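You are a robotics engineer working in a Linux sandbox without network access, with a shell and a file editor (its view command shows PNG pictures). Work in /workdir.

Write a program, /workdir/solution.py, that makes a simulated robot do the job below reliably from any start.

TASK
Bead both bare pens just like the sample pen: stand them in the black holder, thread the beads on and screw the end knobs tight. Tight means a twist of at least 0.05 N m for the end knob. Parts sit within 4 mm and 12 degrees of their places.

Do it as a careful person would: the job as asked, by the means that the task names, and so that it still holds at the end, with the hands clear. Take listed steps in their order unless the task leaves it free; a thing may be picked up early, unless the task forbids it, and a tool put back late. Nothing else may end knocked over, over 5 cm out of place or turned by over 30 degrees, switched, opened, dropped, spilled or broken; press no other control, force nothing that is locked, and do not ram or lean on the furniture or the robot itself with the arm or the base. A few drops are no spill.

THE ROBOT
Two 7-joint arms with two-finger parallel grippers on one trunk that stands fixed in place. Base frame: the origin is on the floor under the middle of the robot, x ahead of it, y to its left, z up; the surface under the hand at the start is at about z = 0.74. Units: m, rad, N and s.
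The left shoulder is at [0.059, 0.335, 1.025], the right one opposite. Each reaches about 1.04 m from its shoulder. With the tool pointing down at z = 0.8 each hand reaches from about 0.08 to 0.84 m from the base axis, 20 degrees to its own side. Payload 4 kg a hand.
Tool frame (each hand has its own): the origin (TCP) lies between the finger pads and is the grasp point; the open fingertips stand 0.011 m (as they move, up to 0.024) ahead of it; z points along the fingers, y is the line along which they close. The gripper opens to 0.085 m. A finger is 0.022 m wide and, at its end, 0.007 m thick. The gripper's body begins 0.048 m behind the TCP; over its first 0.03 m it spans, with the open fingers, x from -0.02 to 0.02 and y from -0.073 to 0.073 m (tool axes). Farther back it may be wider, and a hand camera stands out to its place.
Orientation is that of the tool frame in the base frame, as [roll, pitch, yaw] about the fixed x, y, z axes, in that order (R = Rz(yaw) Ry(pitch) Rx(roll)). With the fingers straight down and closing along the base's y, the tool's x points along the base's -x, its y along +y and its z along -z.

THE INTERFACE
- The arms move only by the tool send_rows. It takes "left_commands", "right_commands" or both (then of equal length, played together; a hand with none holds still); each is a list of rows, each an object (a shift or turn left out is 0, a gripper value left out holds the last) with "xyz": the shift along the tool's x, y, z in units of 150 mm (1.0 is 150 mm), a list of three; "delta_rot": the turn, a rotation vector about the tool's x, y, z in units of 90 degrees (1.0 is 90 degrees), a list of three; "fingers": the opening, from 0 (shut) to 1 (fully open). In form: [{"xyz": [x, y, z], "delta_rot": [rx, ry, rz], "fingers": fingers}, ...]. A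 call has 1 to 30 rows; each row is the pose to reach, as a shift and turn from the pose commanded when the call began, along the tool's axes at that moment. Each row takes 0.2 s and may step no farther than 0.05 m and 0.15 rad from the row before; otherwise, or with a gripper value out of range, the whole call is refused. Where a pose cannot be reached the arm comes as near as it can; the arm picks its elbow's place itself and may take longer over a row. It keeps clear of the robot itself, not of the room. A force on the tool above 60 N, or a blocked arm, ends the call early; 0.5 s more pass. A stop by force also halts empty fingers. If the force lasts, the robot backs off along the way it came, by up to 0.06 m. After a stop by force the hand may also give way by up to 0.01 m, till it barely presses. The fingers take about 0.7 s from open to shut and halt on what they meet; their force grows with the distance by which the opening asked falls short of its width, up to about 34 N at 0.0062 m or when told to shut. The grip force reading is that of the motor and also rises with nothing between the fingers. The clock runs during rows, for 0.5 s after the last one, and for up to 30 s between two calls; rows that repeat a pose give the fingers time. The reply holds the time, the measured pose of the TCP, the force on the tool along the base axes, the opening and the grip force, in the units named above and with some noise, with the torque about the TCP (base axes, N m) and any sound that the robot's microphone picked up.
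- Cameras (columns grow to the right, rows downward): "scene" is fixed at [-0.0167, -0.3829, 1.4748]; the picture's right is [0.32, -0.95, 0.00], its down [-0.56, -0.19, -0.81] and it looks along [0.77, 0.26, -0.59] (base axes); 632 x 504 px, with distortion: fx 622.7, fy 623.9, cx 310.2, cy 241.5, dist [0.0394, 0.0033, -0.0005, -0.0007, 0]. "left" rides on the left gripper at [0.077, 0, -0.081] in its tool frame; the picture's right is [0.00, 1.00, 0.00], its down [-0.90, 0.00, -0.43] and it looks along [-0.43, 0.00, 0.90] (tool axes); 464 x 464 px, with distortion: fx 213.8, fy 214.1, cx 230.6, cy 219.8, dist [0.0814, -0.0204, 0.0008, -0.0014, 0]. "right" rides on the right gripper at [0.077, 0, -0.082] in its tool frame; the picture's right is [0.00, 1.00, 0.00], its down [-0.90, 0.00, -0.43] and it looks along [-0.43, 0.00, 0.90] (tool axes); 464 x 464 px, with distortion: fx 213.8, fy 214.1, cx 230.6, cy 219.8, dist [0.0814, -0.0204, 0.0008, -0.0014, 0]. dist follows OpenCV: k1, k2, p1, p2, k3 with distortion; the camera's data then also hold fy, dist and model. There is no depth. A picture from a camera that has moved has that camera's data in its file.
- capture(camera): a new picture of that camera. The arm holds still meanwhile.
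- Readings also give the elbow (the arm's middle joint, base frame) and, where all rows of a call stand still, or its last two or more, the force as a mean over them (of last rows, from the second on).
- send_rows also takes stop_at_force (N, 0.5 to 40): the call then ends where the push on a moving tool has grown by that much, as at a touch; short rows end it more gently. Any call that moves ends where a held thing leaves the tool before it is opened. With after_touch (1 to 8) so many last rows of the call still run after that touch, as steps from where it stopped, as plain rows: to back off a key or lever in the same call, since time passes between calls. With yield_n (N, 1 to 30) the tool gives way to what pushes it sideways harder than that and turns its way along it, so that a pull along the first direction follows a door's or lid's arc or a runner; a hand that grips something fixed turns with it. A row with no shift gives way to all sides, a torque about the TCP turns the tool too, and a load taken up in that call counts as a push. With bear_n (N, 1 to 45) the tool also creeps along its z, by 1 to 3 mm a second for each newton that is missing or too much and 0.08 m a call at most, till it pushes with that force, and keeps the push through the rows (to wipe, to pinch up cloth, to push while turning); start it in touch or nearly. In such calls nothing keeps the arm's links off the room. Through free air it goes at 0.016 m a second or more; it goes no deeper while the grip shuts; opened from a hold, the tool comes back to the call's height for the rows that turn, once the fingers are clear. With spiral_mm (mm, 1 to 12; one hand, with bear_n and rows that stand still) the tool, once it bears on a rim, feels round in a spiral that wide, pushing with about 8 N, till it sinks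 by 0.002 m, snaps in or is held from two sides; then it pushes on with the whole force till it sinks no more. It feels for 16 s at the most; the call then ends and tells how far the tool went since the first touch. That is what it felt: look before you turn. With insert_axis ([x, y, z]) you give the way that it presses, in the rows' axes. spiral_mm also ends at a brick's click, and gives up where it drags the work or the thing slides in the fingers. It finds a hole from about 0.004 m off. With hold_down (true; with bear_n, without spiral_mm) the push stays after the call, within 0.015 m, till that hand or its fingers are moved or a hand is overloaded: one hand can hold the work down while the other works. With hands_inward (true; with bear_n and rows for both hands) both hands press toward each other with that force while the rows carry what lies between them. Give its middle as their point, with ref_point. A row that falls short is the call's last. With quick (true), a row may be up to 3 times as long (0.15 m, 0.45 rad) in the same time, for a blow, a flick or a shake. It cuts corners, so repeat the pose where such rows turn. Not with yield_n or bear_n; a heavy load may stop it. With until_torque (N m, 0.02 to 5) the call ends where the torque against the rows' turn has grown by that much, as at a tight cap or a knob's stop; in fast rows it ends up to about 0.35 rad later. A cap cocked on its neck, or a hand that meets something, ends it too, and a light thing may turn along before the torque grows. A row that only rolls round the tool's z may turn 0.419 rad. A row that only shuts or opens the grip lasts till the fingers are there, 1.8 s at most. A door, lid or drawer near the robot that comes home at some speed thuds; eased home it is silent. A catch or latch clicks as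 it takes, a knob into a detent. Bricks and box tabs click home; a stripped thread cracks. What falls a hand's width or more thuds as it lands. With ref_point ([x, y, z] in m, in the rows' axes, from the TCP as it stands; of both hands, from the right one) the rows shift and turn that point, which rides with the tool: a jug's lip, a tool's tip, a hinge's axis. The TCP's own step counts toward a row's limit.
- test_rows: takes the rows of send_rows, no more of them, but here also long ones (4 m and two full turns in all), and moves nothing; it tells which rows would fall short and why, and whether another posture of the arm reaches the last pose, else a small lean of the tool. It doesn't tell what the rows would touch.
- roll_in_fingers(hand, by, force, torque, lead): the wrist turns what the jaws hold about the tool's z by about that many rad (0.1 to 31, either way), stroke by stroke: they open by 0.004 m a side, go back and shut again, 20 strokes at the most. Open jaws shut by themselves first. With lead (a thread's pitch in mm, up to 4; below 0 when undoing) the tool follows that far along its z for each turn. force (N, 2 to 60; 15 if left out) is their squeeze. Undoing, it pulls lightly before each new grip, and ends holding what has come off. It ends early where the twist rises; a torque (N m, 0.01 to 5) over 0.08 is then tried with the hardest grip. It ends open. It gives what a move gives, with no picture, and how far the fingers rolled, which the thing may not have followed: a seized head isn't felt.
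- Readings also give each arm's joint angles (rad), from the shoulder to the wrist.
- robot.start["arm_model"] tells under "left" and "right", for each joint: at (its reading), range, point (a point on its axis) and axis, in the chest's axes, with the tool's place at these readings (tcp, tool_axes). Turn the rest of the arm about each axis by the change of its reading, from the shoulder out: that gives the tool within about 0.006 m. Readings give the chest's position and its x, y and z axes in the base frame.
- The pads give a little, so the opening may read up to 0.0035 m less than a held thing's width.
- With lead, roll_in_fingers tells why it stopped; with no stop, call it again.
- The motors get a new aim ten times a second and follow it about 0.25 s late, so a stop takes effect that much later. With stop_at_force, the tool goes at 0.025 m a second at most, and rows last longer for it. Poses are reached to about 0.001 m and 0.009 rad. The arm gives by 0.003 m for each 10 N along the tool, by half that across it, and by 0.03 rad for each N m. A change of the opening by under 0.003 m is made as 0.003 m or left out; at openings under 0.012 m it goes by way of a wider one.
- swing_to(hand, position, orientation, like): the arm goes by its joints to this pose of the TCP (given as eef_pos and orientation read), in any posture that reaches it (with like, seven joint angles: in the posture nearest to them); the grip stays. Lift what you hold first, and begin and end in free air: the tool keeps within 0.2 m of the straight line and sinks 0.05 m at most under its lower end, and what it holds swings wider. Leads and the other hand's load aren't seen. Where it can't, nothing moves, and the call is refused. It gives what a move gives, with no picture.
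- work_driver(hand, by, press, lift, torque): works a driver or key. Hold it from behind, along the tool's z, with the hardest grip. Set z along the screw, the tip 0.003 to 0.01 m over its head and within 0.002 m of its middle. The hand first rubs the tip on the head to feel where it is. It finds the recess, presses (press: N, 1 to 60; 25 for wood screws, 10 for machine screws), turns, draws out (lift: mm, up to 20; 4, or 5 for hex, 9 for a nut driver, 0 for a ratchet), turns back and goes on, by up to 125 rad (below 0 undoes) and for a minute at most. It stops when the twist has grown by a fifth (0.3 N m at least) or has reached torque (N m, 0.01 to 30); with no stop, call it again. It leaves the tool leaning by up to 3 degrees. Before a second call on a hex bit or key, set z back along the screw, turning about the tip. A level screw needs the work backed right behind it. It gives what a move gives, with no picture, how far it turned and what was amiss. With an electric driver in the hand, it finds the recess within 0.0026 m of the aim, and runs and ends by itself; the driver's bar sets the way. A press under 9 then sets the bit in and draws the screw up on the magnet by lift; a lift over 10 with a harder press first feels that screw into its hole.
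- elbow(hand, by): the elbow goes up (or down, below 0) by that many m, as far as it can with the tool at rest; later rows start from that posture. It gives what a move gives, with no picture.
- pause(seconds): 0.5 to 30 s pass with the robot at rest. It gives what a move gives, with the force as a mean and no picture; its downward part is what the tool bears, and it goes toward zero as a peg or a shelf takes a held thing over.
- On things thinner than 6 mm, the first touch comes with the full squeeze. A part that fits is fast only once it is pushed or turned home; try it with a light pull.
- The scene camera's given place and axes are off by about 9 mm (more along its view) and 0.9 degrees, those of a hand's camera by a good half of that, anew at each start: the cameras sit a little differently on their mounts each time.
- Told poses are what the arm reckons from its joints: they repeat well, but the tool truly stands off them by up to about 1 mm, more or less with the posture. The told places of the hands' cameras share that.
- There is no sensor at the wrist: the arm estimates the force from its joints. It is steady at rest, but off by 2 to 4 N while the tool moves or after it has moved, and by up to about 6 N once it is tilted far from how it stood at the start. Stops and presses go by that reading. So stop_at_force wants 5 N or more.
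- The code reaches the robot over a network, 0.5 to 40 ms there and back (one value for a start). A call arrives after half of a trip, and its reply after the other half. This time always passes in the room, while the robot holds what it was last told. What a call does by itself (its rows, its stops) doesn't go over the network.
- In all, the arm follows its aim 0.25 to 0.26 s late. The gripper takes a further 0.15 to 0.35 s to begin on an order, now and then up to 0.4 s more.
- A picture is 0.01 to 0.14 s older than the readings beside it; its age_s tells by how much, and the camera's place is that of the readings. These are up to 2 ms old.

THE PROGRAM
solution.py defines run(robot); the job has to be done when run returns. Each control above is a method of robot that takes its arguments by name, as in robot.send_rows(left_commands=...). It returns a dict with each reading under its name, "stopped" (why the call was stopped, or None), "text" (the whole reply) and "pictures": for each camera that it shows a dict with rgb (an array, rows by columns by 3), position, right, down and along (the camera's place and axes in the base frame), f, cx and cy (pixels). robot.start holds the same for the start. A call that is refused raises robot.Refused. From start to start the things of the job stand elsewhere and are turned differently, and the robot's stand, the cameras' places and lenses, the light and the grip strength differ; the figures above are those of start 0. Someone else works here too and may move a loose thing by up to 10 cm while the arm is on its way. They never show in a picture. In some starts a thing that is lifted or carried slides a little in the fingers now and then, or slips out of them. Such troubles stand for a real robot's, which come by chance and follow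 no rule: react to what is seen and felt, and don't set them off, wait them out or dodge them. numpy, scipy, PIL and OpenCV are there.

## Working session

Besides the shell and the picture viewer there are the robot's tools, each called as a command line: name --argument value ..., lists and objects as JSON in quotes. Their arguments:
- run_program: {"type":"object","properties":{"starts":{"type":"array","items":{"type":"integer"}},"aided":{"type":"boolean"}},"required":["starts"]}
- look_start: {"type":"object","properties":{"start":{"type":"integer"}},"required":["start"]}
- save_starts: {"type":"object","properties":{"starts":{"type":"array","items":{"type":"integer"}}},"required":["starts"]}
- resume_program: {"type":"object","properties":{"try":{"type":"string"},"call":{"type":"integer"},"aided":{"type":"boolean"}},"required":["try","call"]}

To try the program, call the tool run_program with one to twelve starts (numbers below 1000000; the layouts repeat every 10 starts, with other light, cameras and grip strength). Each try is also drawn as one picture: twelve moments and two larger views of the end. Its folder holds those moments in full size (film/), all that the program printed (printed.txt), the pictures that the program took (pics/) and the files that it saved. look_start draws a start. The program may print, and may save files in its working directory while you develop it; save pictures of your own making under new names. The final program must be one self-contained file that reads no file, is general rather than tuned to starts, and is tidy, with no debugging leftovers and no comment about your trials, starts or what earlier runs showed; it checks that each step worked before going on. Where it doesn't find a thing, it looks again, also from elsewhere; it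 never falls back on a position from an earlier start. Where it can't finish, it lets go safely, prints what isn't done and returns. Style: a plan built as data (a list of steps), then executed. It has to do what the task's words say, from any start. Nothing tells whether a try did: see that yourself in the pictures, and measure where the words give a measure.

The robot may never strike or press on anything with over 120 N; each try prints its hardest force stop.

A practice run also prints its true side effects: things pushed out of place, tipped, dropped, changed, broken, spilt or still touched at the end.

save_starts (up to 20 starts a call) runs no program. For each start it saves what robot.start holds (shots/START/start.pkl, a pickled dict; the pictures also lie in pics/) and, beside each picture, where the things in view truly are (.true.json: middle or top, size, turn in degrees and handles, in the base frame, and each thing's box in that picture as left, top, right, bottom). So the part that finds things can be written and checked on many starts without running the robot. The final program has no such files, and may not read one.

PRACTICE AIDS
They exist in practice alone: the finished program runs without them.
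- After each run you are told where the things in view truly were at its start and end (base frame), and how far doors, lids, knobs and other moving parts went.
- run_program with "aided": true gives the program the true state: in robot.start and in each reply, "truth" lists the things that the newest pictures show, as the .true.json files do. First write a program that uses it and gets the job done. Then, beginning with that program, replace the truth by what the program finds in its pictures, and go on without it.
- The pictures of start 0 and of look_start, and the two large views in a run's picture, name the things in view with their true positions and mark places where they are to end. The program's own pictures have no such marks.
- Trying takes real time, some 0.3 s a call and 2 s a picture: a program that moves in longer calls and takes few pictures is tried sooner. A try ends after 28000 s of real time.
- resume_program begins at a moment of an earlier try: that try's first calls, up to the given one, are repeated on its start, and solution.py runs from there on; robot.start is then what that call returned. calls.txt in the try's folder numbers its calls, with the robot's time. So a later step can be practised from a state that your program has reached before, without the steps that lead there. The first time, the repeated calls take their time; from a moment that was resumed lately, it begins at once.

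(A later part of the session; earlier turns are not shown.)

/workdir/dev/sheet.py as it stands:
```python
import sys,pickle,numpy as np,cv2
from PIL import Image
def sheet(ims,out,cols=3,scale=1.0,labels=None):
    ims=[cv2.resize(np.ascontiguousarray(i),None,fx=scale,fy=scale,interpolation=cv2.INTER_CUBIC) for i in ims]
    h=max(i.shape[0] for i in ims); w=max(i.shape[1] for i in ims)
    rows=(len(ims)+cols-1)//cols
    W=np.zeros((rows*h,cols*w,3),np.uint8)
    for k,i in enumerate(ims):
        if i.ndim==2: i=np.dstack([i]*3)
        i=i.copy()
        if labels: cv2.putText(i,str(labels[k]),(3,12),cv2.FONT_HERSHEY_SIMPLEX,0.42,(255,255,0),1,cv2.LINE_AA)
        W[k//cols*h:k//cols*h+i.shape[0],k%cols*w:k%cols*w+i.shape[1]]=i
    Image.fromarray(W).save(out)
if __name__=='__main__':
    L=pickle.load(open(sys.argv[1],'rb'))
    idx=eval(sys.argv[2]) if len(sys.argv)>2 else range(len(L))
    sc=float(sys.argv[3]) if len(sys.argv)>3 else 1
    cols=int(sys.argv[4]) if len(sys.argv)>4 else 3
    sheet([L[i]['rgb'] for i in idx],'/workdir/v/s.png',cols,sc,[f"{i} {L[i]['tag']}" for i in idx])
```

View /workdir/v/s.png

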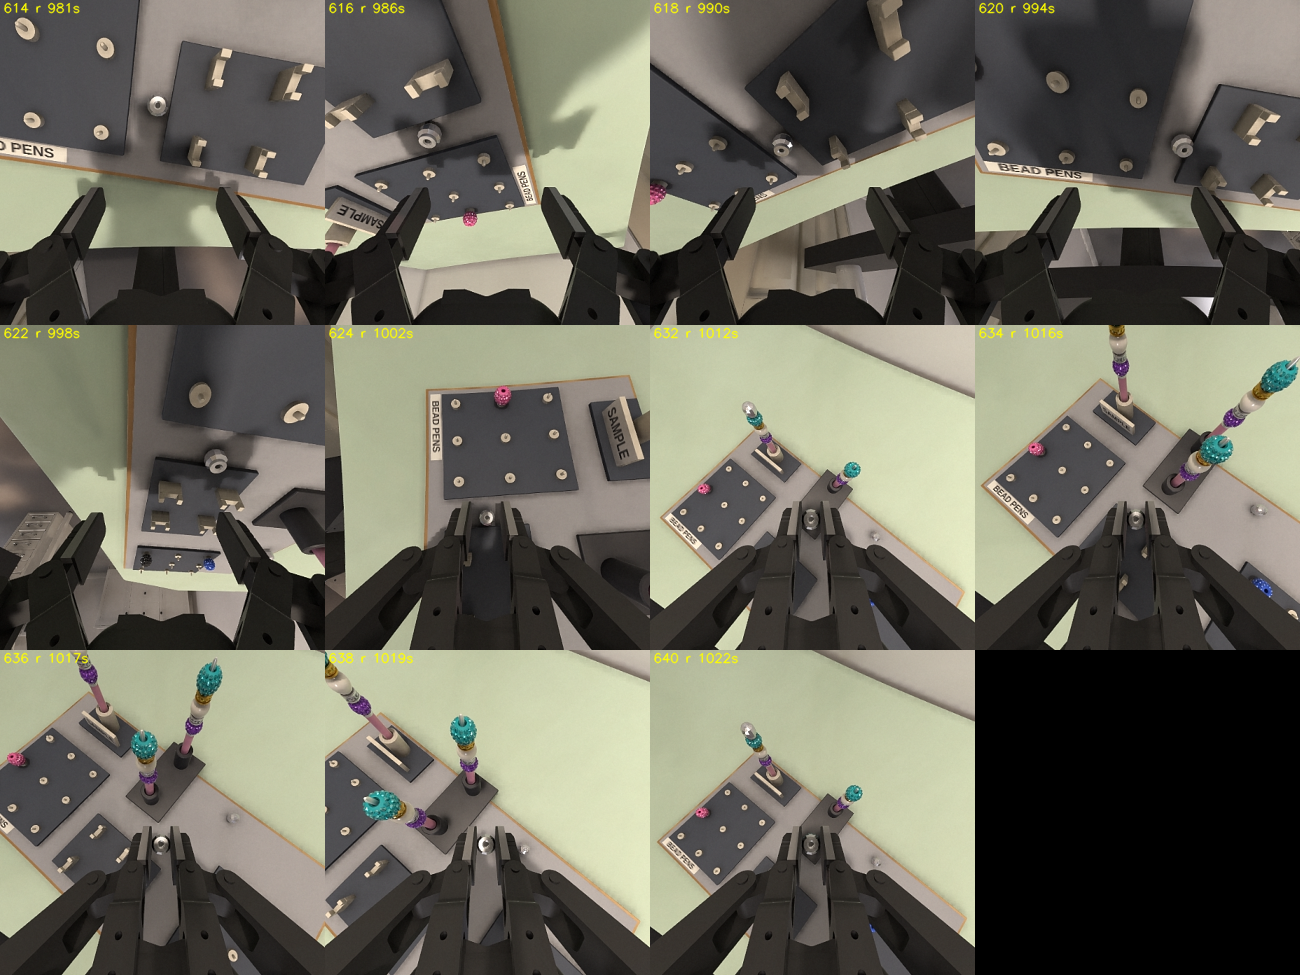

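```bash
cd /workdir && cat src/c_find.py | sed -n 1,330p
```

```text
# ---------------------------------------------------------------- finding things

# Tints are (log red / green, log blue / green) after the white balance.
TINTS = {PURPLE: (0.53, 0.77), TEAL: (-0.92, 0.04), PEARL: (0.0, -0.04), GOLD: (0.17, -0.68), SILVER: (-0.02, 0.0)}
BARREL_TINT = (0.28, 0.13)
SIGHT_RANGE = 0.33


@dataclass
class Part:
    kind: Kind
    centre: np.ndarray
    score: float
    axis: np.ndarray = None

    @property
    def floor(self):
        return min(self.centre[2] - self.kind.height / 2, PLATE_Z)

    def width(self, axes):
        """How far apart it holds the fingers of a tool with these axes: a lying knob is widest over its foot."""
        endways = 0 if self.axis is None or self.kind is not KNOB else abs(self.axis @ axes[:, 1])
        return 2 * self.kind.radius + 2.5 * MM * endways


@dataclass
class PenPose:
    tip: np.ndarray
    axis: np.ndarray

    def point(self, distance):
        return self.tip + np.asarray(distance)[..., None] * self.axis


def floor_plan(board, cell):
    """A grid over the work area: its cells in the board's frame and in the base frame."""
    local = np.stack(np.meshgrid(np.arange(-0.26, 0.36, cell), np.arange(-0.72, 0.56, cell), [0.0], indexing="ij"), -1)[:, :, 0]
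    return local, board.to_base(local)


def holder_plate(sockets):
    frame = Frame(sockets.mean(0), bearing(sockets[1] - sockets[0]))
    outline = (-HOLDER_HALF[0], HOLDER_HALF[0], -HOLDER_HALF[1], HOLDER_HALF[1])
    return frame.prism(outline, sockets[:, 2].max() - SOCKET_HEIGHT + HOLDER_PLATE)


def ground(board, sockets, point):
    """The height of what a thing at this point would lie on."""
    if sockets is not None and clearance(at_height(point, 0)[None], [holder_plate(sockets)]) < 0:
        return holder_plate(sockets)[-1]
    local = board.to_local(point)
    if any(inside(local, plate) for plate in DARK_PLATES):
        return PLATE_Z
    return BOARD_Z if inside(local, BOARD) else TABLE_Z


def consensus(views, points, measure, doubt=0.5):
    """Mean of measure(view, points) over the views that see each point; few views count for less."""
    total, count = 0.0, np.zeros(len(points))
    for view in views:
        seen = view.sees(points) & (length(points - view.position) < SIGHT_RANGE)
        if seen.any():
            values = measure(view, points[seen])
            spread = np.zeros((len(points),) + values.shape[1:])
            spread[seen] = values
            total, count = total + spread, count + seen
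    if not count.any():
        return count
    return (total.T / (count + doubt)).T


def roundness(views, centres, radius, normal=None, count=24):
    """How well an outline of this radius shows all the way round each centre."""
    edges = consensus(views, centres, lambda view, c: view.edge(*view.ring(c, radius, normal, count)))
    return np.sort(edges, 1)[:, :count * 5 // 8].mean(1) if edges.ndim == 2 else edges


def peak_in_space(score, start, reach, heights):
    """The best point near start among several heights."""
    found = [climb(score, at_height(start, z), reach, reach / 2, rounds=2) for z in heights]
    return max(found, key=lambda f: f[1])


def face(view, centre, radius):
    """Points over the side of a round thing that faces the camera."""
    return np.vstack([view.ring(centre, share * radius, count=16)[0] for share in (0.25, 0.5, 0.72)])


def tint_of(views, centre, radius):
    tints = [np.median(view.tint(face(view, centre, radius)), 0) for view in views if view.sees(centre)]
    return np.median(tints, 0) if tints else np.full(2, np.inf)


def yellowness(views, centre):
    """How yellow a thing is where that shows best: a gold spacer's flat face mirrors the room without colour."""
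    return -np.percentile([np.percentile(view.tint(face(view, centre, KNOB.radius))[:, 1], 25) for view in views], 25)


def sparkle(views, centre):
    """How busy a thing's face is: next to nothing for a pearl."""
    levels = [np.percentile(view.roughness(face(view, centre, PEARL.radius)), 30) for view in views if view.sees(centre)]
    return float(np.median(levels))


def flatness(views, spot):
    """From 0 to 1: how alike the floor round a spot looks from the nearest views, as print does."""
    nearest = sorted(views, key=lambda view: length(view.position - spot))[:5]
    patches = [view.lightness(spot + square_grid(12 * MM, 0.5 * MM)).reshape(49, 49) for view in nearest]
    patches = [patch - cv2.GaussianBlur(patch, (0, 0), 4) for patch in patches]
    return np.median([cv2.matchTemplate(a[5:-5, 5:-5], b[8:-8, 8:-8], cv2.TM_CCOEFF_NORMED).max()
                      for a, b in itertools.combinations(patches, 2)] or 0)


def find_round_things(views, board):
    """(centre, roundness) of everything of about a bead's size, the roundest first."""
    local, cells = floor_plan(board, 2 * MM)
    on_plate = [np.any([inside(local, plate, margin) for plate in DARK_PLATES], 0) for margin in (0, 4 * MM)]
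    levels = [(TABLE_Z, ~inside(local, BOARD)), (BOARD_Z, inside(local, BOARD, 6 * MM) & ~on_plate[0]), (PLATE_Z, on_plate[1])]
    scores = np.zeros((len(levels),) + local.shape[:2])
    for score, (z, region) in zip(scores, levels):
        score[region] = roundness(views, cells[region] + (z + 8 * MM) * UP, 8.2 * MM, count=16)
    best = scores.max(0)
    things = []
    for i, j in np.argwhere((best == ndimage.maximum_filter(best, 7)) & (best > 0.05)):
        heights = levels[np.argmax(scores[:, i, j])][0] + np.array([4, 8, 12]) * MM
        points = (cells[i, j] + square_grid(2 * MM, MM)[:, None] + heights[:, None] * UP).reshape(-1, 3)
        values = np.maximum(roundness(views, points, KNOB.radius), roundness(views, points, PEARL.radius))
        things.append((points[np.argmax(values)], float(values.max())))
    return sorted(things, key=lambda thing: -thing[1])


def bare_pegs(views, board):
    """The pegs that show their own pale top in most views."""
    sightings = [index for view in views for index, _ in sight_pegs(view, board, 3 * MM)]
    return [peg for index, peg in enumerate(peg_tops(board)) if sightings.count(index) >= 2]


def find_sockets(views, board):
    """The middles of the two socket mouths, or None: first the dark plate, then the rims."""
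    cell = 3 * MM
    local, cells = floor_plan(board, cell)
    points = (cells + (BOARD_Z + HOLDER_PLATE) * UP).reshape(-1, 3)
    dark = consensus(views, points, lambda view, p: view.darkness(p), 0.1).reshape(local.shape[:2])
    dark[np.any([inside(local, plate, 4 * MM) for plate in DARK_PLATES], 0) | (local[..., 0] < BOARD[0] - 0.04)] = 0
    window = square_grid(30 * cell, cell).reshape(61, 61, 3)
    outline = (-HOLDER_HALF[0], HOLDER_HALF[0], -HOLDER_HALF[1], HOLDER_HALF[1])
    best = (0.45, None, None)
    for yaw in range(0, 180, 3):
        plate, rim = (inside(window @ turn("z", yaw), outline, margin) for margin in (0, 0.012))
        fit = cv2.filter2D(dark, -1, plate / plate.sum() - 0.7 * (rim & ~plate) / (rim & ~plate).sum())
        if fit.max() > best[0]:
            best = (fit.max(), cells.reshape(-1, 3)[np.argmax(fit)], board.yaw + yaw)
    if best[1] is None:
        return None
    heights = BOARD_Z + SOCKET_HEIGHT + np.arange(-10, 9, 2) * MM
    mouths = [[peak_in_space(lambda c: socket_fit(views, c), best[1] + side * SOCKET_OFFSET * heading(best[2]), 8 * MM, [z])
               for z in heights] for side in (-1, 1)]
    pairs = [(a, b) for a, b in itertools.product(*mouths)
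             if min(a[1], b[1]) > 0.08 and abs(length(a[0] - b[0]) - 2 * SOCKET_OFFSET) < 2.5 * MM]
    return np.array([mouth for mouth, _ in max(pairs, key=lambda pair: pair[0][1] + pair[1][1])]) if pairs else None


def socket_fit(views, mouths):
    def rims(view, centres):
        return (view.edge(*view.ring(centres, SOCKET_RADIUS, UP)) + view.edge(*view.ring(centres, SOCKET_BORE, UP))).mean(1) / 2
    return consensus(views, mouths, rims)


def shaft_edges(view, points, axis, radius):
    """How clearly both sides of a round shaft show at points on its axis."""
    side = radius * unit(np.cross(axis, points - view.position))
    return (view.edge(points + side, axis) + view.edge(points - side, axis)) / 2


def pinkness(view, points):
    return np.exp(-(length(view.tint(points) - BARREL_TINT) / 0.17) ** 4) * (1 - view.darkness(points))


def pen_fit(views, pen):
    barrel = pen.point(np.linspace(PEN_CONE + 2 * MM, PEN_BARREL - 2 * MM, 20))
    ends = pen.point(np.r_[PEN_CONE + np.array([1, 3, -1, -3]) * MM, PEN_BARREL + np.array([-1, -3, 1, 3]) * MM])
    rod = pen.point(np.linspace(PEN_COLLAR + 5 * MM, PEN_LENGTH - 5 * MM, 12))
    return (consensus(views, barrel, lambda v, p: shaft_edges(v, p, pen.axis, PEN_RADIUS)).mean()
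            + consensus(views, barrel, pinkness).mean() / 2
            + consensus(views, ends, pinkness) @ np.tile([1, 1, -1, -1], 2) / 8
            + consensus(views, rod, lambda v, p: shaft_edges(v, p, pen.axis, ROD_RADIUS)).mean())


def held_pen_fit(view, pen):
    """How well the rod, its end, the collar and the barrel's end show where a pen in the fingers would have them."""
    rod = pen.point(np.linspace(PEN_COLLAR + 6 * MM, PEN_LENGTH - 6 * MM, 16))
    end = pen.point(PEN_LENGTH + np.array([-11, -8, -6, -4, -3, -1, 0, 2, 4, 7]) * MM)
    near = unit(np.cross(pen.axis, np.cross(view.position - pen.tip, pen.axis)))
    red = view.tint(pen.point(PEN_CONE + np.array([9, 6, 3, -3, -6, -9]) * MM) + PEN_RADIUS * near)[:, 0]
    return (shaft_edges(view, rod, pen.axis, ROD_RADIUS).mean()
            + shaft_edges(view, end, pen.axis, ROD_RADIUS) @ np.repeat([1, -1], 5) / 5
            + view.edge(*view.ring(pen.point(PEN_COLLAR), PEN_RADIUS, pen.axis)).mean()
            + np.clip(red / BARREL_TINT[0], 0, 1) @ np.repeat([1, -1], 3) / 4)


def refit_pen(fit, pen, sideways, starts):
    """The pen near this one with the best fit, and that fit.

    Each start holds a shift along the pen, a shift and a turn sideways and, where those are free
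    too, a shift and a turn the third way, in mm and degrees.
    """
    middle, third = pen.point(0.05), np.cross(pen.axis, sideways)

    def moved(x):
        x = np.r_[x, 0, 0]
        axis = unit(pen.axis + np.radians(x[2]) * sideways + np.radians(x[4]) * third)
        return PenPose(middle + (x[0] * pen.axis + x[1] * sideways + x[3] * third) * MM - 0.05 * axis, axis)

    def refined(x):
        for spread in (3, 1):
            x = optimize.minimize(lambda x: -fit(moved(x)), x, method="Nelder-Mead", options={
                "initial_simplex": x + spread * np.eye(len(x) + 1, len(x)), "xatol": 0.1, "fatol": 1e-3}).x
        return moved(x)

    best = max(map(refined, sorted(map(np.array, starts), key=lambda x: -fit(moved(x)))[:6]), key=fit)
    return best, fit(best)


def refit_lying_pen(views, pen, in_height=True):
    return refit_pen(lambda p: pen_fit(views, p), pen, unit(np.cross(UP, pen.axis)), [np.zeros(5 if in_height else 3)])


def refit_held_pen(view, pen):
    starts = itertools.product(range(-14, 13, 2), (-1.2, 0, 1.2), [0], range(-4, 5, 2), range(-15, 16, 3))
    return refit_pen(lambda p: held_pen_fit(view, p), pen, view.pose[1][:, 1], starts)


def find_lying_pens(views, board):
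    cell = 2 * MM
    _, cells = floor_plan(board, cell)
    window = square_grid(22 * cell, cell).reshape(45, 45, 3)
    half = (PEN_BARREL - PEN_CONE) / 2
    best, guess = np.zeros(cells.shape[:2]), np.zeros(cells.shape[:2] + (2,))
    for z in (TABLE_Z + PEN_RADIUS, BOARD_Z + PEN_RADIUS, PIN_Z, CRADLE_Z - 2 * MM):
        pink = consensus(views, (cells + z * UP).reshape(-1, 3), pinkness).reshape(best.shape)
        for yaw in range(0, 180, 5):
            bar = inside(window @ turn("z", yaw), (-half, half, -4.5 * MM, 4.5 * MM))
            fit = cv2.filter2D(pink, -1, bar / bar.sum())
            guess[fit > best], best = (z, yaw), np.maximum(best, fit)
    pens = []
    for i, j in np.argwhere((best == ndimage.maximum_filter(best, 11)) & (best > 0.35)):
        middle, yaw = at_height(cells[i, j], guess[i, j, 0]), board.yaw + guess[i, j, 1]
        ways = [PenPose(middle - (PEN_CONE + half) * axis, axis) for axis in (heading(yaw), -heading(yaw))]
        nearest = sorted((view for view in views if view.sees(middle)), key=lambda view: length(view.position - middle))[:4]
        pen, fit = max((refit_lying_pen(nearest, way) for way in ways), key=lambda f: f[1])
        if fit > 0.7 and all(length(pen.point(0.045) - other.point(0.045)) > 0.011 for other in pens):
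            pens.append(pen)
    return pens


def off_colour(view, kind, centres):
    """How far the flank of an upright part on a pen is from the tint of its kind, for each centre."""
    around = kind.radius * heading(bearing(view.position - centres[0]) + np.linspace(-35, 35, 7))
    flank = (around[:, None] + np.array([[-1], [0], [1]]) * kind.height / 6 * UP).reshape(-1, 3)
    return length(np.median(view.tint(centres[:, None] + flank), 1) - TINTS.get(kind, TINTS[SILVER]))


def read_order(views, collar):
    """The beads and spacers of an upright pen from its collar up: the order whose colours fit best."""
    def misfit(view, order):
        aside = heading(bearing(view.position - collar) + 90)
        collars = collar + np.array([a * aside + b * UP for a, b, _ in square_grid(4.5 * MM, 1.5 * MM)])
        middles = np.cumsum([kind.height for kind in order]) - [kind.height / 2 for kind in order]
        return min(sum(off_colour(view, kind, collars + middle * axis) for kind, middle in zip(order, middles)).min()
                   for axis in (UP - 0.04 * aside, UP, UP + 0.04 * aside))

    orders = [[a, s, b, t, c] for a, b, c in itertools.permutations(BEADS) for s, t in itertools.permutations(SPACERS)]
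    misfits = [np.mean([misfit(view, order) for view in views]) for order in orders]
    best, second = np.sort(misfits)[:2]
    note("order", float(best), float(second))
    if not best < 0.7 * second:
        raise Trouble("the beads on the pen cannot be told apart")
    return orders[np.argmin(misfits)]


def circles(view, centres, radii):
    """How clearly level circles of these radii show round each centre."""
    return np.mean([view.edge(*view.ring(centres, radius, UP), faint=0.02).mean(1) for radius in radii], 0)


def outline_fit(view, kind, centres):
    return view.edge(*view.ring(centres, kind.radius, count=32)).mean(1)


def spokes(view, centres):
    """How clearly the facets of a knob's top run outward from each centre."""
    rings = [view.ring(centres + np.sqrt(KNOB.radius ** 2 - r ** 2) * UP, r, UP, 48) for r in np.array([2.5, 4, 5.5]) * MM]
    return np.mean([view.edge(points, np.cross(tangents, UP)).mean(1) for points, tangents in rings], 0)


def finger_midline(view):
    """How far along the tool's y the middle between the two pads shows from where it should."""
    ticks = np.arange(-30, 31) * 0.1 * MM
    outward, along = view.width / 2 + np.arange(36)[:, None] * 0.25 * MM, np.linspace(0, 0.018, 7)
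    profiles = []
    for side in (1, -1):
        points = np.stack(np.broadcast_arrays(PAD_HALF, ticks[:, None, None] + side * outward, along), -1)
        profile = view.lightness(points @ view.pose[1].T + view.pose[0]).mean(2)
        profiles.append(unit(profile - profile.mean(1, keepdims=True)))
    return ticks[np.argmax((profiles[0] * profiles[1]).sum(1))]


def upright_fit(view, kind, centres):
    """How well an upright part shows at each centre to a camera that stands over it."""
    if kind is KNOB:
        return outline_fit(view, kind, centres) + spokes(view, centres)
    half = kind.height / 2 * UP
    return (outline_fit(view, kind, centres) + circles(view, centres - half, [HOLE_RADIUS]) / 2
            + circles(view, centres + half, HOLE_RADIUS + np.linspace(0, 2.1, 4) * MM))


def hole_contrast(view, mouths, axes):
    """How much darker a hole's mouth is than the rim round it."""
    axes = axes[..., None, :]
    inner = view.lightness(view.ring(mouths, 1.1 * MM, axes, 6)[0]).mean(-1)
    rim = view.lightness(view.ring(mouths, 3.9 * MM, axes, 12)[0])
    return np.percentile(rim, 35, axis=-1) - inner


def directions(step, lowest=-90):
    """Unit vectors about step degrees apart, from straight up to this elevation."""
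    rings = [(e, np.arange(0, 360, step / max(np.cos(np.radians(e)), step / 360))) for e in np.arange(90, lowest - 1, -step)]
    return np.vstack([slanting(azimuths, e) for e, azimuths in rings])
```

```bash
cd /workdir && sed -n 330,490p src/c_find.py; cat dev/off.py
```

```text
def hole_axis(views, kind, centres, lowest=0, step=4):
    """The way a bead's or spacer's hole runs, and how clearly it shows; centres has one for each view."""
    axes = directions(step, lowest)
    total, weight = np.zeros(len(axes)), np.zeros(len(axes))
    for view, centre in zip(views, centres):
        facing = axes @ unit(view.position - centre)
        share = np.clip((np.abs(facing) - 0.3) / 0.3, 0, 1)
        total += share * hole_contrast(view, centre + np.sign(facing)[:, None] * axes * (kind.height / 2 - 0.4 * MM), axes)
        weight += share
    fit = total / (weight + 0.5)
    return axes[np.argmax(fit)], float(fit.max())


def rod_fit(views, tips, socket, free):
    """How well a rod with this much of it bare shows below each of these tips."""
    axes = unit(tips - socket + SOCKET_DEPTH / 2 * UP)[:, None]
    points = tips[:, None] - axes * np.linspace(1.5 * MM, min(0.65 * free, 0.03), 12)[:, None]
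    return np.mean([shaft_edges(view, points, axes, ROD_RADIUS).mean(1) for view in views], 0)


def barrel_shows(views, socket):
    """Whether a pen's pink barrel shows over a socket; the views in which the hand hides that place do not count."""
    tints = []
    for view in views:
        around = PEN_RADIUS * heading(bearing(view.position - socket) + np.array([-25.0, 0.0, 25.0]))
        points = (socket + around[:, None] + np.linspace(5, 27, 8)[:, None] * MM * UP).reshape(-1, 3)
        seen = view.sees(points)
        if seen.mean() > 0.5:
            tints.append(np.median(view.tint(points[seen]).sum(1)))
    return not tints or any(abs(tint - sum(BARREL_TINT)) < 0.25 for tint in tints)


def pattern_likeness(before, after, centre):
    """From 0 to 1: how alike the pattern of a rhinestone bead is in two views from one place."""
    pixel = tuple(map(float, after.pixel(centre)))
    size = 2 * round(5.5 * MM * after.focal[0] / length(centre - after.position)) + 1
    area, patch = (cv2.getRectSubPix(view.grey - cv2.GaussianBlur(view.grey, (0, 0), 3), (size + slack,) * 2, pixel)
                   for view, slack in ((before, 10), (after, 0)))
    return float(cv2.matchTemplate(area, patch, cv2.TM_CCOEFF_NORMED).max())


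def facet_fit(view, centre, axes):
    """How well the edges on a knob's ball run along and round each of these axes."""
    normals = directions(5)
    normals = normals[normals @ unit(view.position - centre) > 0.5]
    points = centre + 7.6 * MM * normals
    slopes = sum(way * (view.lightness(points + 0.3 * MM * way) - view.lightness(points - 0.3 * MM * way))[:, None]
                 for way in across(normals))
    strength = length(slopes) ** 2 / (length(slopes) ** 2 + 0.06 ** 2)
    angles = np.arctan2(axes @ slopes.T, axes @ np.cross(normals, slopes).T)
    return np.cos(4 * angles) @ strength / (strength.sum() + 10)


def foot_fit(view, centre, axis):
    """How clearly a knob's foot stands out from its ball, if its top points along axis."""
    points, tangents = view.ring(centre - np.array([[7.5], [8.2], [8.9]]) * MM * axis, 5.8 * MM, axis)
    outside = length(np.cross(points - centre, unit(centre - view.position))) > 8.6 * MM
    return (view.edge(points, tangents) * outside).mean(1).max()


def part_axis(views, part):
    """The way a part's hole runs; for a knob, the way from its foot to its top."""
    if part.kind is not KNOB:
        centres = [climb(lambda c: roundness([view], c, part.kind.radius), part.centre, 3 * MM, 0.75 * MM)[0] for view in views]
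        return hole_axis(views, part.kind, centres)[0]
    axes = directions(4, 0)
    axis = axes[np.argmax(sum(facet_fit(view, part.centre, axes) for view in views))]
    if axis[2] > 0.8:
        return UP
    return max((axis, -axis), key=lambda way: sum(foot_fit(view, part.centre, way) for view in views))


class Sighting:
    """What some views show of one round thing."""

    def __init__(self, views, board, sockets, centre, score):
        self.views, self.centre, self.score = views, centre, score
        self.tint, self.sparkle = tint_of(views, centre, KNOB.radius), sparkle(views, centre)
        self.yellowness = yellowness(views, centre)
        self.darkness = np.median([view.darkness(face(view, centre, KNOB.radius)).mean() for view in views])
        on_peg = length((peg_tops(board) - centre)[:, :2]).min() < 3.5 * MM
        self.floors = {PEG_Z} if on_peg else {ground(board, sockets, spot) for spot in centre + square_grid(7 * MM, 7 * MM)}
        self.fits = {kind: self.place(kind)[1] for kind in (PEARL, KNOB, SILVER)}
        self.hole = self.spacer_hole() * (len(views) > 1)

    def spacer_hole(self):
        """How clearly most views show a hole where a spacer that lies flat would have it."""
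        return peak_in_space(lambda mouths: np.percentile([hole_contrast(view, mouths, UP) for view in self.views], 30, axis=0),
                             self.centre, 3 * MM, [floor + SILVER.height for floor in self.floors])[1]

    def place(self, kind):
        """The middle that it has as a part of this kind, on the floor that fits best, and that fit."""
        heights = [floor + kind.height / 2 for floor in self.floors]
        return peak_in_space(lambda c: roundness(self.views, c, max(kind.radius, KNOB.radius)), self.centre, 2 * MM, heights)

    def likeness(self, kind):
        if kind is GOLD:
            return self.score * (self.yellowness > 0.5 and -0.15 < self.tint[0] < 0.35 and self.score > 0.15)
        if kind not in self.fits:
            return self.score * (length(self.tint - TINTS[kind]) < 0.3) * (self.score > 0.15)
        if length(self.tint - TINTS[SILVER]) > 0.14 or self.darkness > 0.45 or self.yellowness > 0.35:
            return 0
        fit = self.fits[kind] * (self.fits[kind] / max(self.fits.values())) ** 3
        if kind is SILVER:
            return max(fit * (fit > 0.2) * min(self.sparkle / 0.07, 1), self.score * (self.hole > 0.58))
        pierced = np.clip(self.hole - 0.15, 0, 1)
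        if kind is PEARL:
            return fit * np.clip(-self.tint[1] / 0.04, 0.3, 1) * (1 - self.darkness) ** 4 * (1 + 2 * pierced)
        colourless = np.exp(-(length(self.tint - TINTS[SILVER]) / 0.09) ** 2)
        return fit * min(self.sparkle / 0.04, 1) * (1 - self.darkness) * (1 - pierced) * colourless


def sort_parts(views, board, wanted, false_alarms, sockets, pens):
    """The loose parts: as many of each kind as are wanted, the likeliest first, and whatever else is in the way."""
    bare = bare_pegs(views, board)
    taken = [post(peg, 3.5 * MM, 1) for peg in bare] + [post(socket, 0.02, 1) for socket in (() if sockets is None else sockets)]
    taken += [Frame(pen.tip, bearing(pen.axis)).prism((0, PEN_LENGTH, -7 * MM, 7 * MM), 1) for pen in pens]
    taken += [board.prism(SAMPLE_STAND, 1)] + [board.prism(cradle, 1) for cradle in CRADLES]
    things = []
    for centre, score in find_round_things(views, board):
        near = [view for view in views if view.sees(centre) and length(view.position - centre) < SIGHT_RANGE]
        if not near or clearance(centre[None], taken) <= 0:
            continue
        if score > 0.2 or flatness(near, at_height(centre, ground(board, sockets, centre))) < 0.6:
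            things.append(Sighting(near, board, sockets, centre, score))
    parts = []
    for kind, count in wanted.items():
        hopeful = [thing for thing in things if thing.likeness(kind) > 0.03
                   and not any(kind is other and length((thing.centre - spot)[:2]) < 6 * MM for other, spot in false_alarms)]
        for thing in sorted(hopeful, key=lambda thing: -thing.likeness(kind))[:count]:
            things.remove(thing)
            parts.append(Part(kind, thing.place(kind)[0], thing.likeness(kind)))
    parts += [Part(OTHER, thing.centre, thing.score) for thing in things if thing.score > 0.22]
    known = bare + [part.centre for part in parts]
    return parts + [Part(OTHER, peg + 8 * MM * UP, 0) for peg in peg_tops(board)
                    if all(length((peg - other)[:2]) > 5 * MM for other in known)]


def is_there(view, board, kind, centre):
    """Whether a close view bears out that a part of this kind lies at centre."""
    if any(length((peg - centre)[:2]) < 7 * MM and fit_peg(view, peg) is not None for peg in peg_tops(board)):
        return False
    if kind is not GOLD and length(tint_of([view], centre, kind.radius) - TINTS.get(kind, TINTS[SILVER])) > 0.35:
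        return False
    return outline_fit(view, kind, centre[None])[0] > 0.24


def sits_on_pen(views, kind, centre):
    """Whether a part of this kind shows round a pen's rod at about this place."""
    heights = centre[2] + np.array([-1.5, 0, 1.5]) * MM
    centre, fit = peak_in_space(lambda c: roundness(views, c, max(kind.radius, KNOB.radius)), centre, 3 * MM, heights)
    off = min(off_colour(view, kind, centre[None])[0] for view in views)
    note("sits", kind.name, fit, float(off))
    return fit > 0.115 and off < 0.5

import sys,pickle,glob,time,json
sys.path.insert(0,'/workdir/dev')
from sheet import sheet
for f in sorted(glob.glob('/workdir/src/[a-y]_*.py')): exec(compile(open(f).read(),f,'exec'))
np.set_printoptions(precision=3,suppress=True,linewidth=170)
def mk(p,mount=np.zeros(6)):
    s=p['state']; h=p['cam']
    v=View(p,(np.array(s[h+'_eef_pos']),Rotation.from_euler('xyz',s[h+'_orientation']).as_matrix()),s[h+'_width'],mount,np.zeros(2)); v.pic=p; return v
LOGS=['/workdir/runs/015_start0/log.pkl']+[f'/workdir/runs/016_start{i}/log.pkl' for i in (1,2,3,4,7,8)]
def load(f,tags=('sv',)):
    C=pickle.load(open('/workdir/dev/cals.pkl','rb')); L=pickle.load(open(f,'rb')); o,yaw,m=C[f]; b=Board(o,yaw); V=[]
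    for k,h in enumerate(('left','right')):
        W=[mk(p,m[k]) for p in L if p['cam']==h and p['tag'].startswith('sv')]; w=white_balance(W,b)
        W=[mk(p,m[k]) for p in L if p['cam']==h and p['tag'].startswith(tags)]
        for v in W: v.white=w
        V+=W
    seen={}
    for p in L:
        for x in p['state'].get('truth',[]): seen[(x['name'],)+tuple(np.round(x['centre'],2))]=x
    return b,V,list(seen.values())
def crop(v,c,half=0.016,n=130):
    d=unit(c-v.position); u=unit(np.cross(d,[1,0,0.0])); w=np.cross(d,u); t=np.linspace(-half,half,n)
    uv=v.pixel(c+t[None,:,None]*u+t[:,None,None]*w).astype(np.float32)
    return cv2.remap(v.rgb.astype(np.uint8),uv[...,0],uv[...,1],cv2.INTER_CUBIC)
def rd(run):
    L=pickle.load(open(f'/workdir/runs/{run}/log.pkl','rb'))
    for p in L: p['rgb']=cv2.imdecode(p['png'],1)
    return L
def vw(p):
    v=mk(p,p['mount']); v.white=p['white']; return v
def survey_of(run):
    """calibrated survey views, board, truth for a new-format log"""
    L=rd(run); S=[p for p in L if 'get_bearings' in p['tag']]
    V=[[mk(p) for p in S if p['cam']==h] for h in ('left','right')]
    b,fit=find_board([V[0][0],V[1][0]]); b,m=calibrate(V,b)
    for g in V:
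        w=white_balance(g,b)
        for v in g: v.white=w
    seen={}
    for p in S:
        for x in p['state'].get('truth',[]): seen[(x['name'],)+tuple(np.round(x['centre'],2))]=x
    return b,V[0][1:]+V[1][1:],list(seen.values())
def note(*a): print('   note',*a)
KINDS={k.name:k for k in BEADS+SPACERS+[KNOB,OTHER]}
def job_at(p):
    """a Job in the state of a log entry, on a robot that cannot move"""
    class R: start=p['state']; Refused=KeyError
    j=Job(R); j.board=Board(*p['board']); j.sockets=p['sockets']; j.parts=[Part(KINDS[n],c,1) for n,c in p['parts']]
    j.holder_lost=j.holder_rough=False; j.order=[PURPLE,SILVER,PEARL,GOLD,TEAL]
    for pen,s,l in zip(j.pens,p['stacks'],p['leans']): pen.stack=[KINDS[k] for k in s]; pen.lean=l; pen.standing=bool(np.any(l))
    for a in j.arms: a.wall=j.board.origin[1]+WALL_ROOM
    return j
def surveys(run):
    """(board, views, truth list) for each survey in a log, with the run's own calibration"""
    L=rd(run); later={h:next(p for p in L if p['cam']==h and 'get_bearings' not in p['tag']) for h in ('left','right')}
    b=Board(*later['left']['board']); groups=[]; last=-9
    for i,p in enumerate(L):
        if '/tour' in p['tag']:
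            if i!=last+1: groups.append([])
            groups[-1].append(p); last=i
    for g in groups:
        V=[]; seen={}
        for p in g:
            v=mk(p,later[p['cam']]['mount']); v.white=later[p['cam']]['white']; V.append(v)
            for x in p['state'].get('truth',[]): seen[(x['name'],)+tuple(np.round(x['centre'],2))]=x
        yield b,V,list(seen.values())
def lazy(run): return pickle.load(open(f'/workdir/runs/{run}/log.pkl','rb'))
def dec(p): p=dict(p); p['rgb']=cv2.imdecode(p['png'],1); return p
```

```bash
cd /workdir && cat src/b_view.py | sed -n 1,140p; sed -n 1,90p src/a_model.py
```

```text
# ---------------------------------------------------------------- pictures

class View:
    """A picture from a hand camera, with its lens and its place corrected by mount."""

    def __init__(self, picture, pose, width, mount, white):
        self.rgb = picture["rgb"].astype(np.float32)
        self.grey = np.log(self.rgb.mean(2) + 12)
        self.pose, self.width = pose, width
        self.focal = np.array([picture["f"], picture.get("fy", picture["f"])])
        self.middle = np.array([picture["cx"], picture["cy"]])
        self.lens = picture.get("dist", np.zeros(5))
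        u, _, vt = np.linalg.svd(np.array([picture["right"], picture["down"], picture["along"]]).T)
        self.told = np.array(picture["position"], float), u @ vt
        self.remount(mount)
        self.free = self.free_pixels()
        self.tensor = self.edge_tensor()
        self.white, self.light = white, np.percentile(self.grey[self.free > 0], 85)

    def remount(self, mount):
        position, axes = self.told
        self.position, self.axes = position + axes @ mount[:3], axes @ rotation(mount[3:])

    def free_pixels(self):
        """1 where the picture shows the room, 0 where it shows this hand."""
        free = np.ones(self.grey.shape, np.uint8)
        blend = np.linspace(0, 1, 6)[:, None, None]
        for solid in hand_solids(self.width)[:7]:
            points = (blend * solid[:4] + (1 - blend) * solid[4:]) @ self.pose[1].T + self.pose[0]
            hull = cv2.convexHull(np.clip(self.pixel(points.reshape(-1, 3)), -2000, 2000).astype(np.int32))
            cv2.fillConvexPoly(free, hull, 0)
        free[[0, -1]] = free[:, [0, -1]] = 0
        return cv2.erode(free, np.ones((9, 9), np.uint8)).astype(np.float32)

    def edge_tensor(self):
        r, g, b = cv2.split(np.log(cv2.GaussianBlur(self.rgb, (0, 0), 0.6) + 12))
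        channels = cv2.merge([(r + g + b) / 3, 1.6 * (r - g), 0.8 * (r + g - 2 * b)])
        dx = cv2.Sobel(channels, cv2.CV_32F, 1, 0, scale=1 / 8)
        dy = cv2.Sobel(channels, cv2.CV_32F, 0, 1, scale=1 / 8)
        return cv2.merge([(dx * dx).sum(2), (dx * dy).sum(2), (dy * dy).sum(2)])

    def pixel(self, points):
        local = (np.asarray(points, float) - self.position) @ self.axes
        depth = np.maximum(local[..., 2], 0.01)
        x, y = local[..., 0] / depth, local[..., 1] / depth
        k1, k2, p1, p2, k3 = self.lens
        r2 = np.minimum(x * x + y * y, 3.0)
        gain = 1 + r2 * (k1 + r2 * (k2 + r2 * k3))
        bent = [x * gain + 2 * p1 * x * y + p2 * (r2 + 2 * x * x), y * gain + p1 * (r2 + 2 * y * y) + 2 * p2 * x * y]
        return np.stack(bent, -1) * self.focal + self.middle

    @staticmethod
    def read(image, pixels):
        flat = np.clip(pixels.reshape(-1, 2), -9, 9999).astype(np.float32)
        padded = np.resize(flat, (len(flat) // 1024 + 1, 1024, 2))
        values = cv2.remap(image, padded, None, cv2.INTER_LINEAR, borderMode=cv2.BORDER_CONSTANT)
        return values.reshape((-1,) + image.shape[2:])[:len(flat)].reshape(pixels.shape[:-1] + image.shape[2:])

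    def colour(self, points):
        return self.read(self.rgb, self.pixel(points))

    def lightness(self, points):
        return self.read(self.grey, self.pixel(points))

    def tint(self, points):
        r, g, b = np.moveaxis(np.log(self.colour(points) + 12), -1, 0)
        return np.stack([r - g, b - g], -1) - self.white

    def darkness(self, points):
        """From 0 to 1: how much darker than the light parts of the picture."""
        return np.clip((self.light - self.lightness(points) - 0.45) / 0.35, 0, 1)

    def roughness(self, points):
        tensor = self.read(self.tensor, self.pixel(points))
        return np.sqrt(tensor[..., 0] + tensor[..., 2])

    def sees(self, points):
        return self.read(self.free, self.pixel(points)) > 0.99

    def edge(self, points, tangents, faint=0.04):
        """From 0 to 1: how clearly an edge runs through each point along its tangent."""
        pixels = self.pixel(points)
        tx, ty = np.moveaxis(unit(self.pixel(points + 0.2 * MM * tangents) - pixels), -1, 0)
        xx, xy, yy = np.moveaxis(self.read(self.tensor, pixels), -1, 0)
        along = np.sqrt(np.maximum(xx * tx * tx + 2 * xy * tx * ty + yy * ty * ty, 0))
        normal = np.sqrt(np.maximum(xx + yy - along * along, 0))
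        return np.maximum(normal - 1.5 * along, 0) / (normal + faint)

    def ring(self, centres, radius, normal=None, count=24):
        """Points and tangents of circles; without a normal, the outlines of balls."""
        centres = np.asarray(centres, float)[..., None, :]
        u, v = across(centres - self.position if normal is None else normal)
        c, s, _ = heading(np.arange(count) * 360 / count).T[..., None]
        return centres + radius * (c * u + s * v), c * v - s * u


# ---------------------------------------------------------------- finding the board, calibrating

def find_board(views):
    """The board's frame from the pattern of its dark plates, and how well that pattern fits."""
    cell = 4 * MM
    cells = np.stack(np.meshgrid(np.arange(0.35, 1.1, cell), np.arange(-0.6, 0.6, cell), [PLATE_Z], indexing="ij"), -1)[:, :, 0]
    seen = np.array([view.sees(cells) for view in views])
    shades = np.array([view.lightness(cells) for view in views])
    shades -= np.array([np.median(s[m]) for s, m in zip(shades, seen)])[:, None, None]
    plan = ((shades * seen).sum(0) / np.maximum(seen.sum(0), 1)).astype(np.float32)
    ticks = np.arange(-72, 73) * cell
    window = np.stack(np.meshgrid(ticks[20:-20], ticks, [0.0], indexing="ij"), -1)[:, :, 0]
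    best = (-1.0, None)
    for yaw in np.arange(-30, 31, 1.5):
        local = window @ turn("z", yaw)
        pattern = np.where(np.any([inside(local, p) for p in DARK_PLATES], 0), -1.0, -0.25 * inside(local, BOARD))
        mask = inside(local, BOARD, 0.02).astype(np.float32)
        fit = np.nan_to_num(cv2.matchTemplate(plan, pattern.astype(np.float32), cv2.TM_CCOEFF_NORMED, mask=mask), posinf=0)
        i, j = np.unravel_index(np.argmax(fit), fit.shape)
        if fit[i, j] > best[0]:
            best = (float(fit[i, j]), Board(cells[i + window.shape[0] // 2, j + window.shape[1] // 2], yaw))
    return best[1], best[0]


def peg_tops(board):
    return board.to_base([(x, y, PEG_Z) for x, y in PEGS]) + board.pushed


def fit_peg(view, centre):
    """The middle of a bare peg's pale top near centre, or None."""
    spokes = heading(np.arange(32) * 360 / 32)
    radii = PEG_RADIUS + np.linspace(-2.5, 2.5, 21) * MM
    design = np.c_[spokes[:, :2], np.ones(32)]
    for _ in range(3):
        profile = view.colour(centre + spokes[:, None] * radii[:, None]).mean(-1)
        fall = np.maximum(-np.diff(profile), 0) ** 2 + 1e-9
        found = (fall * (radii[1:] + radii[:-1]) / 2).sum(1) / fall.sum(1)
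        weights = np.ones(32)
        for _ in range(4):
            circle = np.linalg.lstsq(design * weights[:, None], found * weights, rcond=None)[0]
            misfit = found - design @ circle
            weights = 1 / np.hypot(1, misfit / (0.3 * MM))
        centre = centre + [circle[0], circle[1], 0]
"""Beads two bare pens like the sample pen.

The job is a list of steps (see make_plan). Every step finds what it needs in the hand cameras,
acts, checks the result and tries again where the check fails. Lengths are in metres, angles in
degrees unless a name says otherwise.
"""
import itertools
from dataclasses import dataclass, field
from functools import lru_cache

import cv2
import numpy as np
from scipy import ndimage, optimize
from scipy.spatial.transform import Rotation

MM = 0.001
UP = np.array([0.0, 0.0, 1.0])

# ---------------------------------------------------------------- shapes of the equipment
# Heights are in the base frame; outlines (x0, x1, y0, y1) are in the frame of the work board.

TABLE_Z, BOARD_Z, PLATE_Z, PEG_Z, PIN_Z = 0.740, 0.748, 0.753, 0.757, 0.763
BOARD = (-0.135, 0.135, -0.260, 0.260)
PEG_PLATES = [(-0.113, 0.037, 0.112, 0.246), (-0.113, 0.037, -0.246, -0.112)]
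REST_PLATE = (-0.112, -0.022, -0.048, 0.082)
SAMPLE_PLATE = (0.070, 0.127, 0.122, 0.220)
DARK_PLATES = PEG_PLATES + [REST_PLATE, SAMPLE_PLATE]
SIGN, SIGN_Z = (0.076, 0.088, 0.133, 0.209), 0.792
SAMPLE_STAND = (0.070, 0.125, 0.128, 0.214)
CRADLES = [(x - 0.011, x + 0.011, y - 0.004, y + 0.004) for x in (-0.094, -0.039) for y in (0.004, 0.053)]
CRADLE_Z = 0.774
PEGS = [(x, s * y) for s in (1, -1) for x in (-0.095, -0.038, 0.019) for y in (0.130, 0.179, 0.228)]
PEG_RADIUS, PEGS_BY_PLATE = 6 * MM, np.arange(len(PEGS)).reshape(len(PEG_PLATES), -1)
WALL_ROOM = 0.54  # How far to the left of the board's middle the arms keep clear of the wall and its door handle.
SAMPLE = (0.105, 0.171)
SAMPLE_COLLAR_Z = 0.832

HOLDER_HALF, HOLDER_PLATE = (0.065, 0.035), 6 * MM
SOCKET_OFFSET, SOCKET_RADIUS, SOCKET_BORE, SOCKET_HEIGHT, SOCKET_DEPTH = 0.040, 0.0125, 0.0066, 0.044, 0.038

# Distances along a pen from its writing tip.
PEN_CONE, PEN_BARREL, PEN_COLLAR, PEN_LENGTH = 0.012, 0.075, 0.078, 0.150
PEN_RADIUS, ROD_RADIUS, HOLE_RADIUS = 6 * MM, 1.5 * MM, 2.25 * MM


@dataclass(frozen=True)
class Kind:
    name: str
    radius: float
    height: float


BEADS = [Kind(name, 8.9 * MM, 16 * MM) for name in ("purple bead", "teal bead", "pearl bead")]
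SPACERS = [Kind(name, 7.4 * MM, 8 * MM) for name in ("gold spacer", "silver spacer")]
PURPLE, TEAL, PEARL = BEADS
GOLD, SILVER = SPACERS
KNOB = Kind("end knob", 7.9 * MM, 16 * MM)
OTHER = Kind("other thing", 9 * MM, 16 * MM)


class Trouble(Exception):
    """Something did not work out; the step in hand may be tried again."""


class OutOfReach(Trouble):
    """An arm does not get to a pose."""


# ---------------------------------------------------------------- geometry

def unit(v):
    v = np.asarray(v, float)
    return v / np.maximum(np.linalg.norm(v, axis=-1, keepdims=True), 1e-12)


def length(v):
    return np.linalg.norm(v, axis=-1)


def turn(axis, degrees):
    c, s = np.cos(np.radians(degrees)), np.sin(np.radians(degrees))
    i, j = {"x": (1, 2), "y": (2, 0), "z": (0, 1)}[axis]
    matrix = np.eye(3)
    matrix[i, i], matrix[i, j], matrix[j, i], matrix[j, j] = c, -s, s, c
    return matrix


def heading(degrees):
    a = np.radians(degrees)
    return np.stack([np.cos(a), np.sin(a), np.zeros_like(a)], -1)
```

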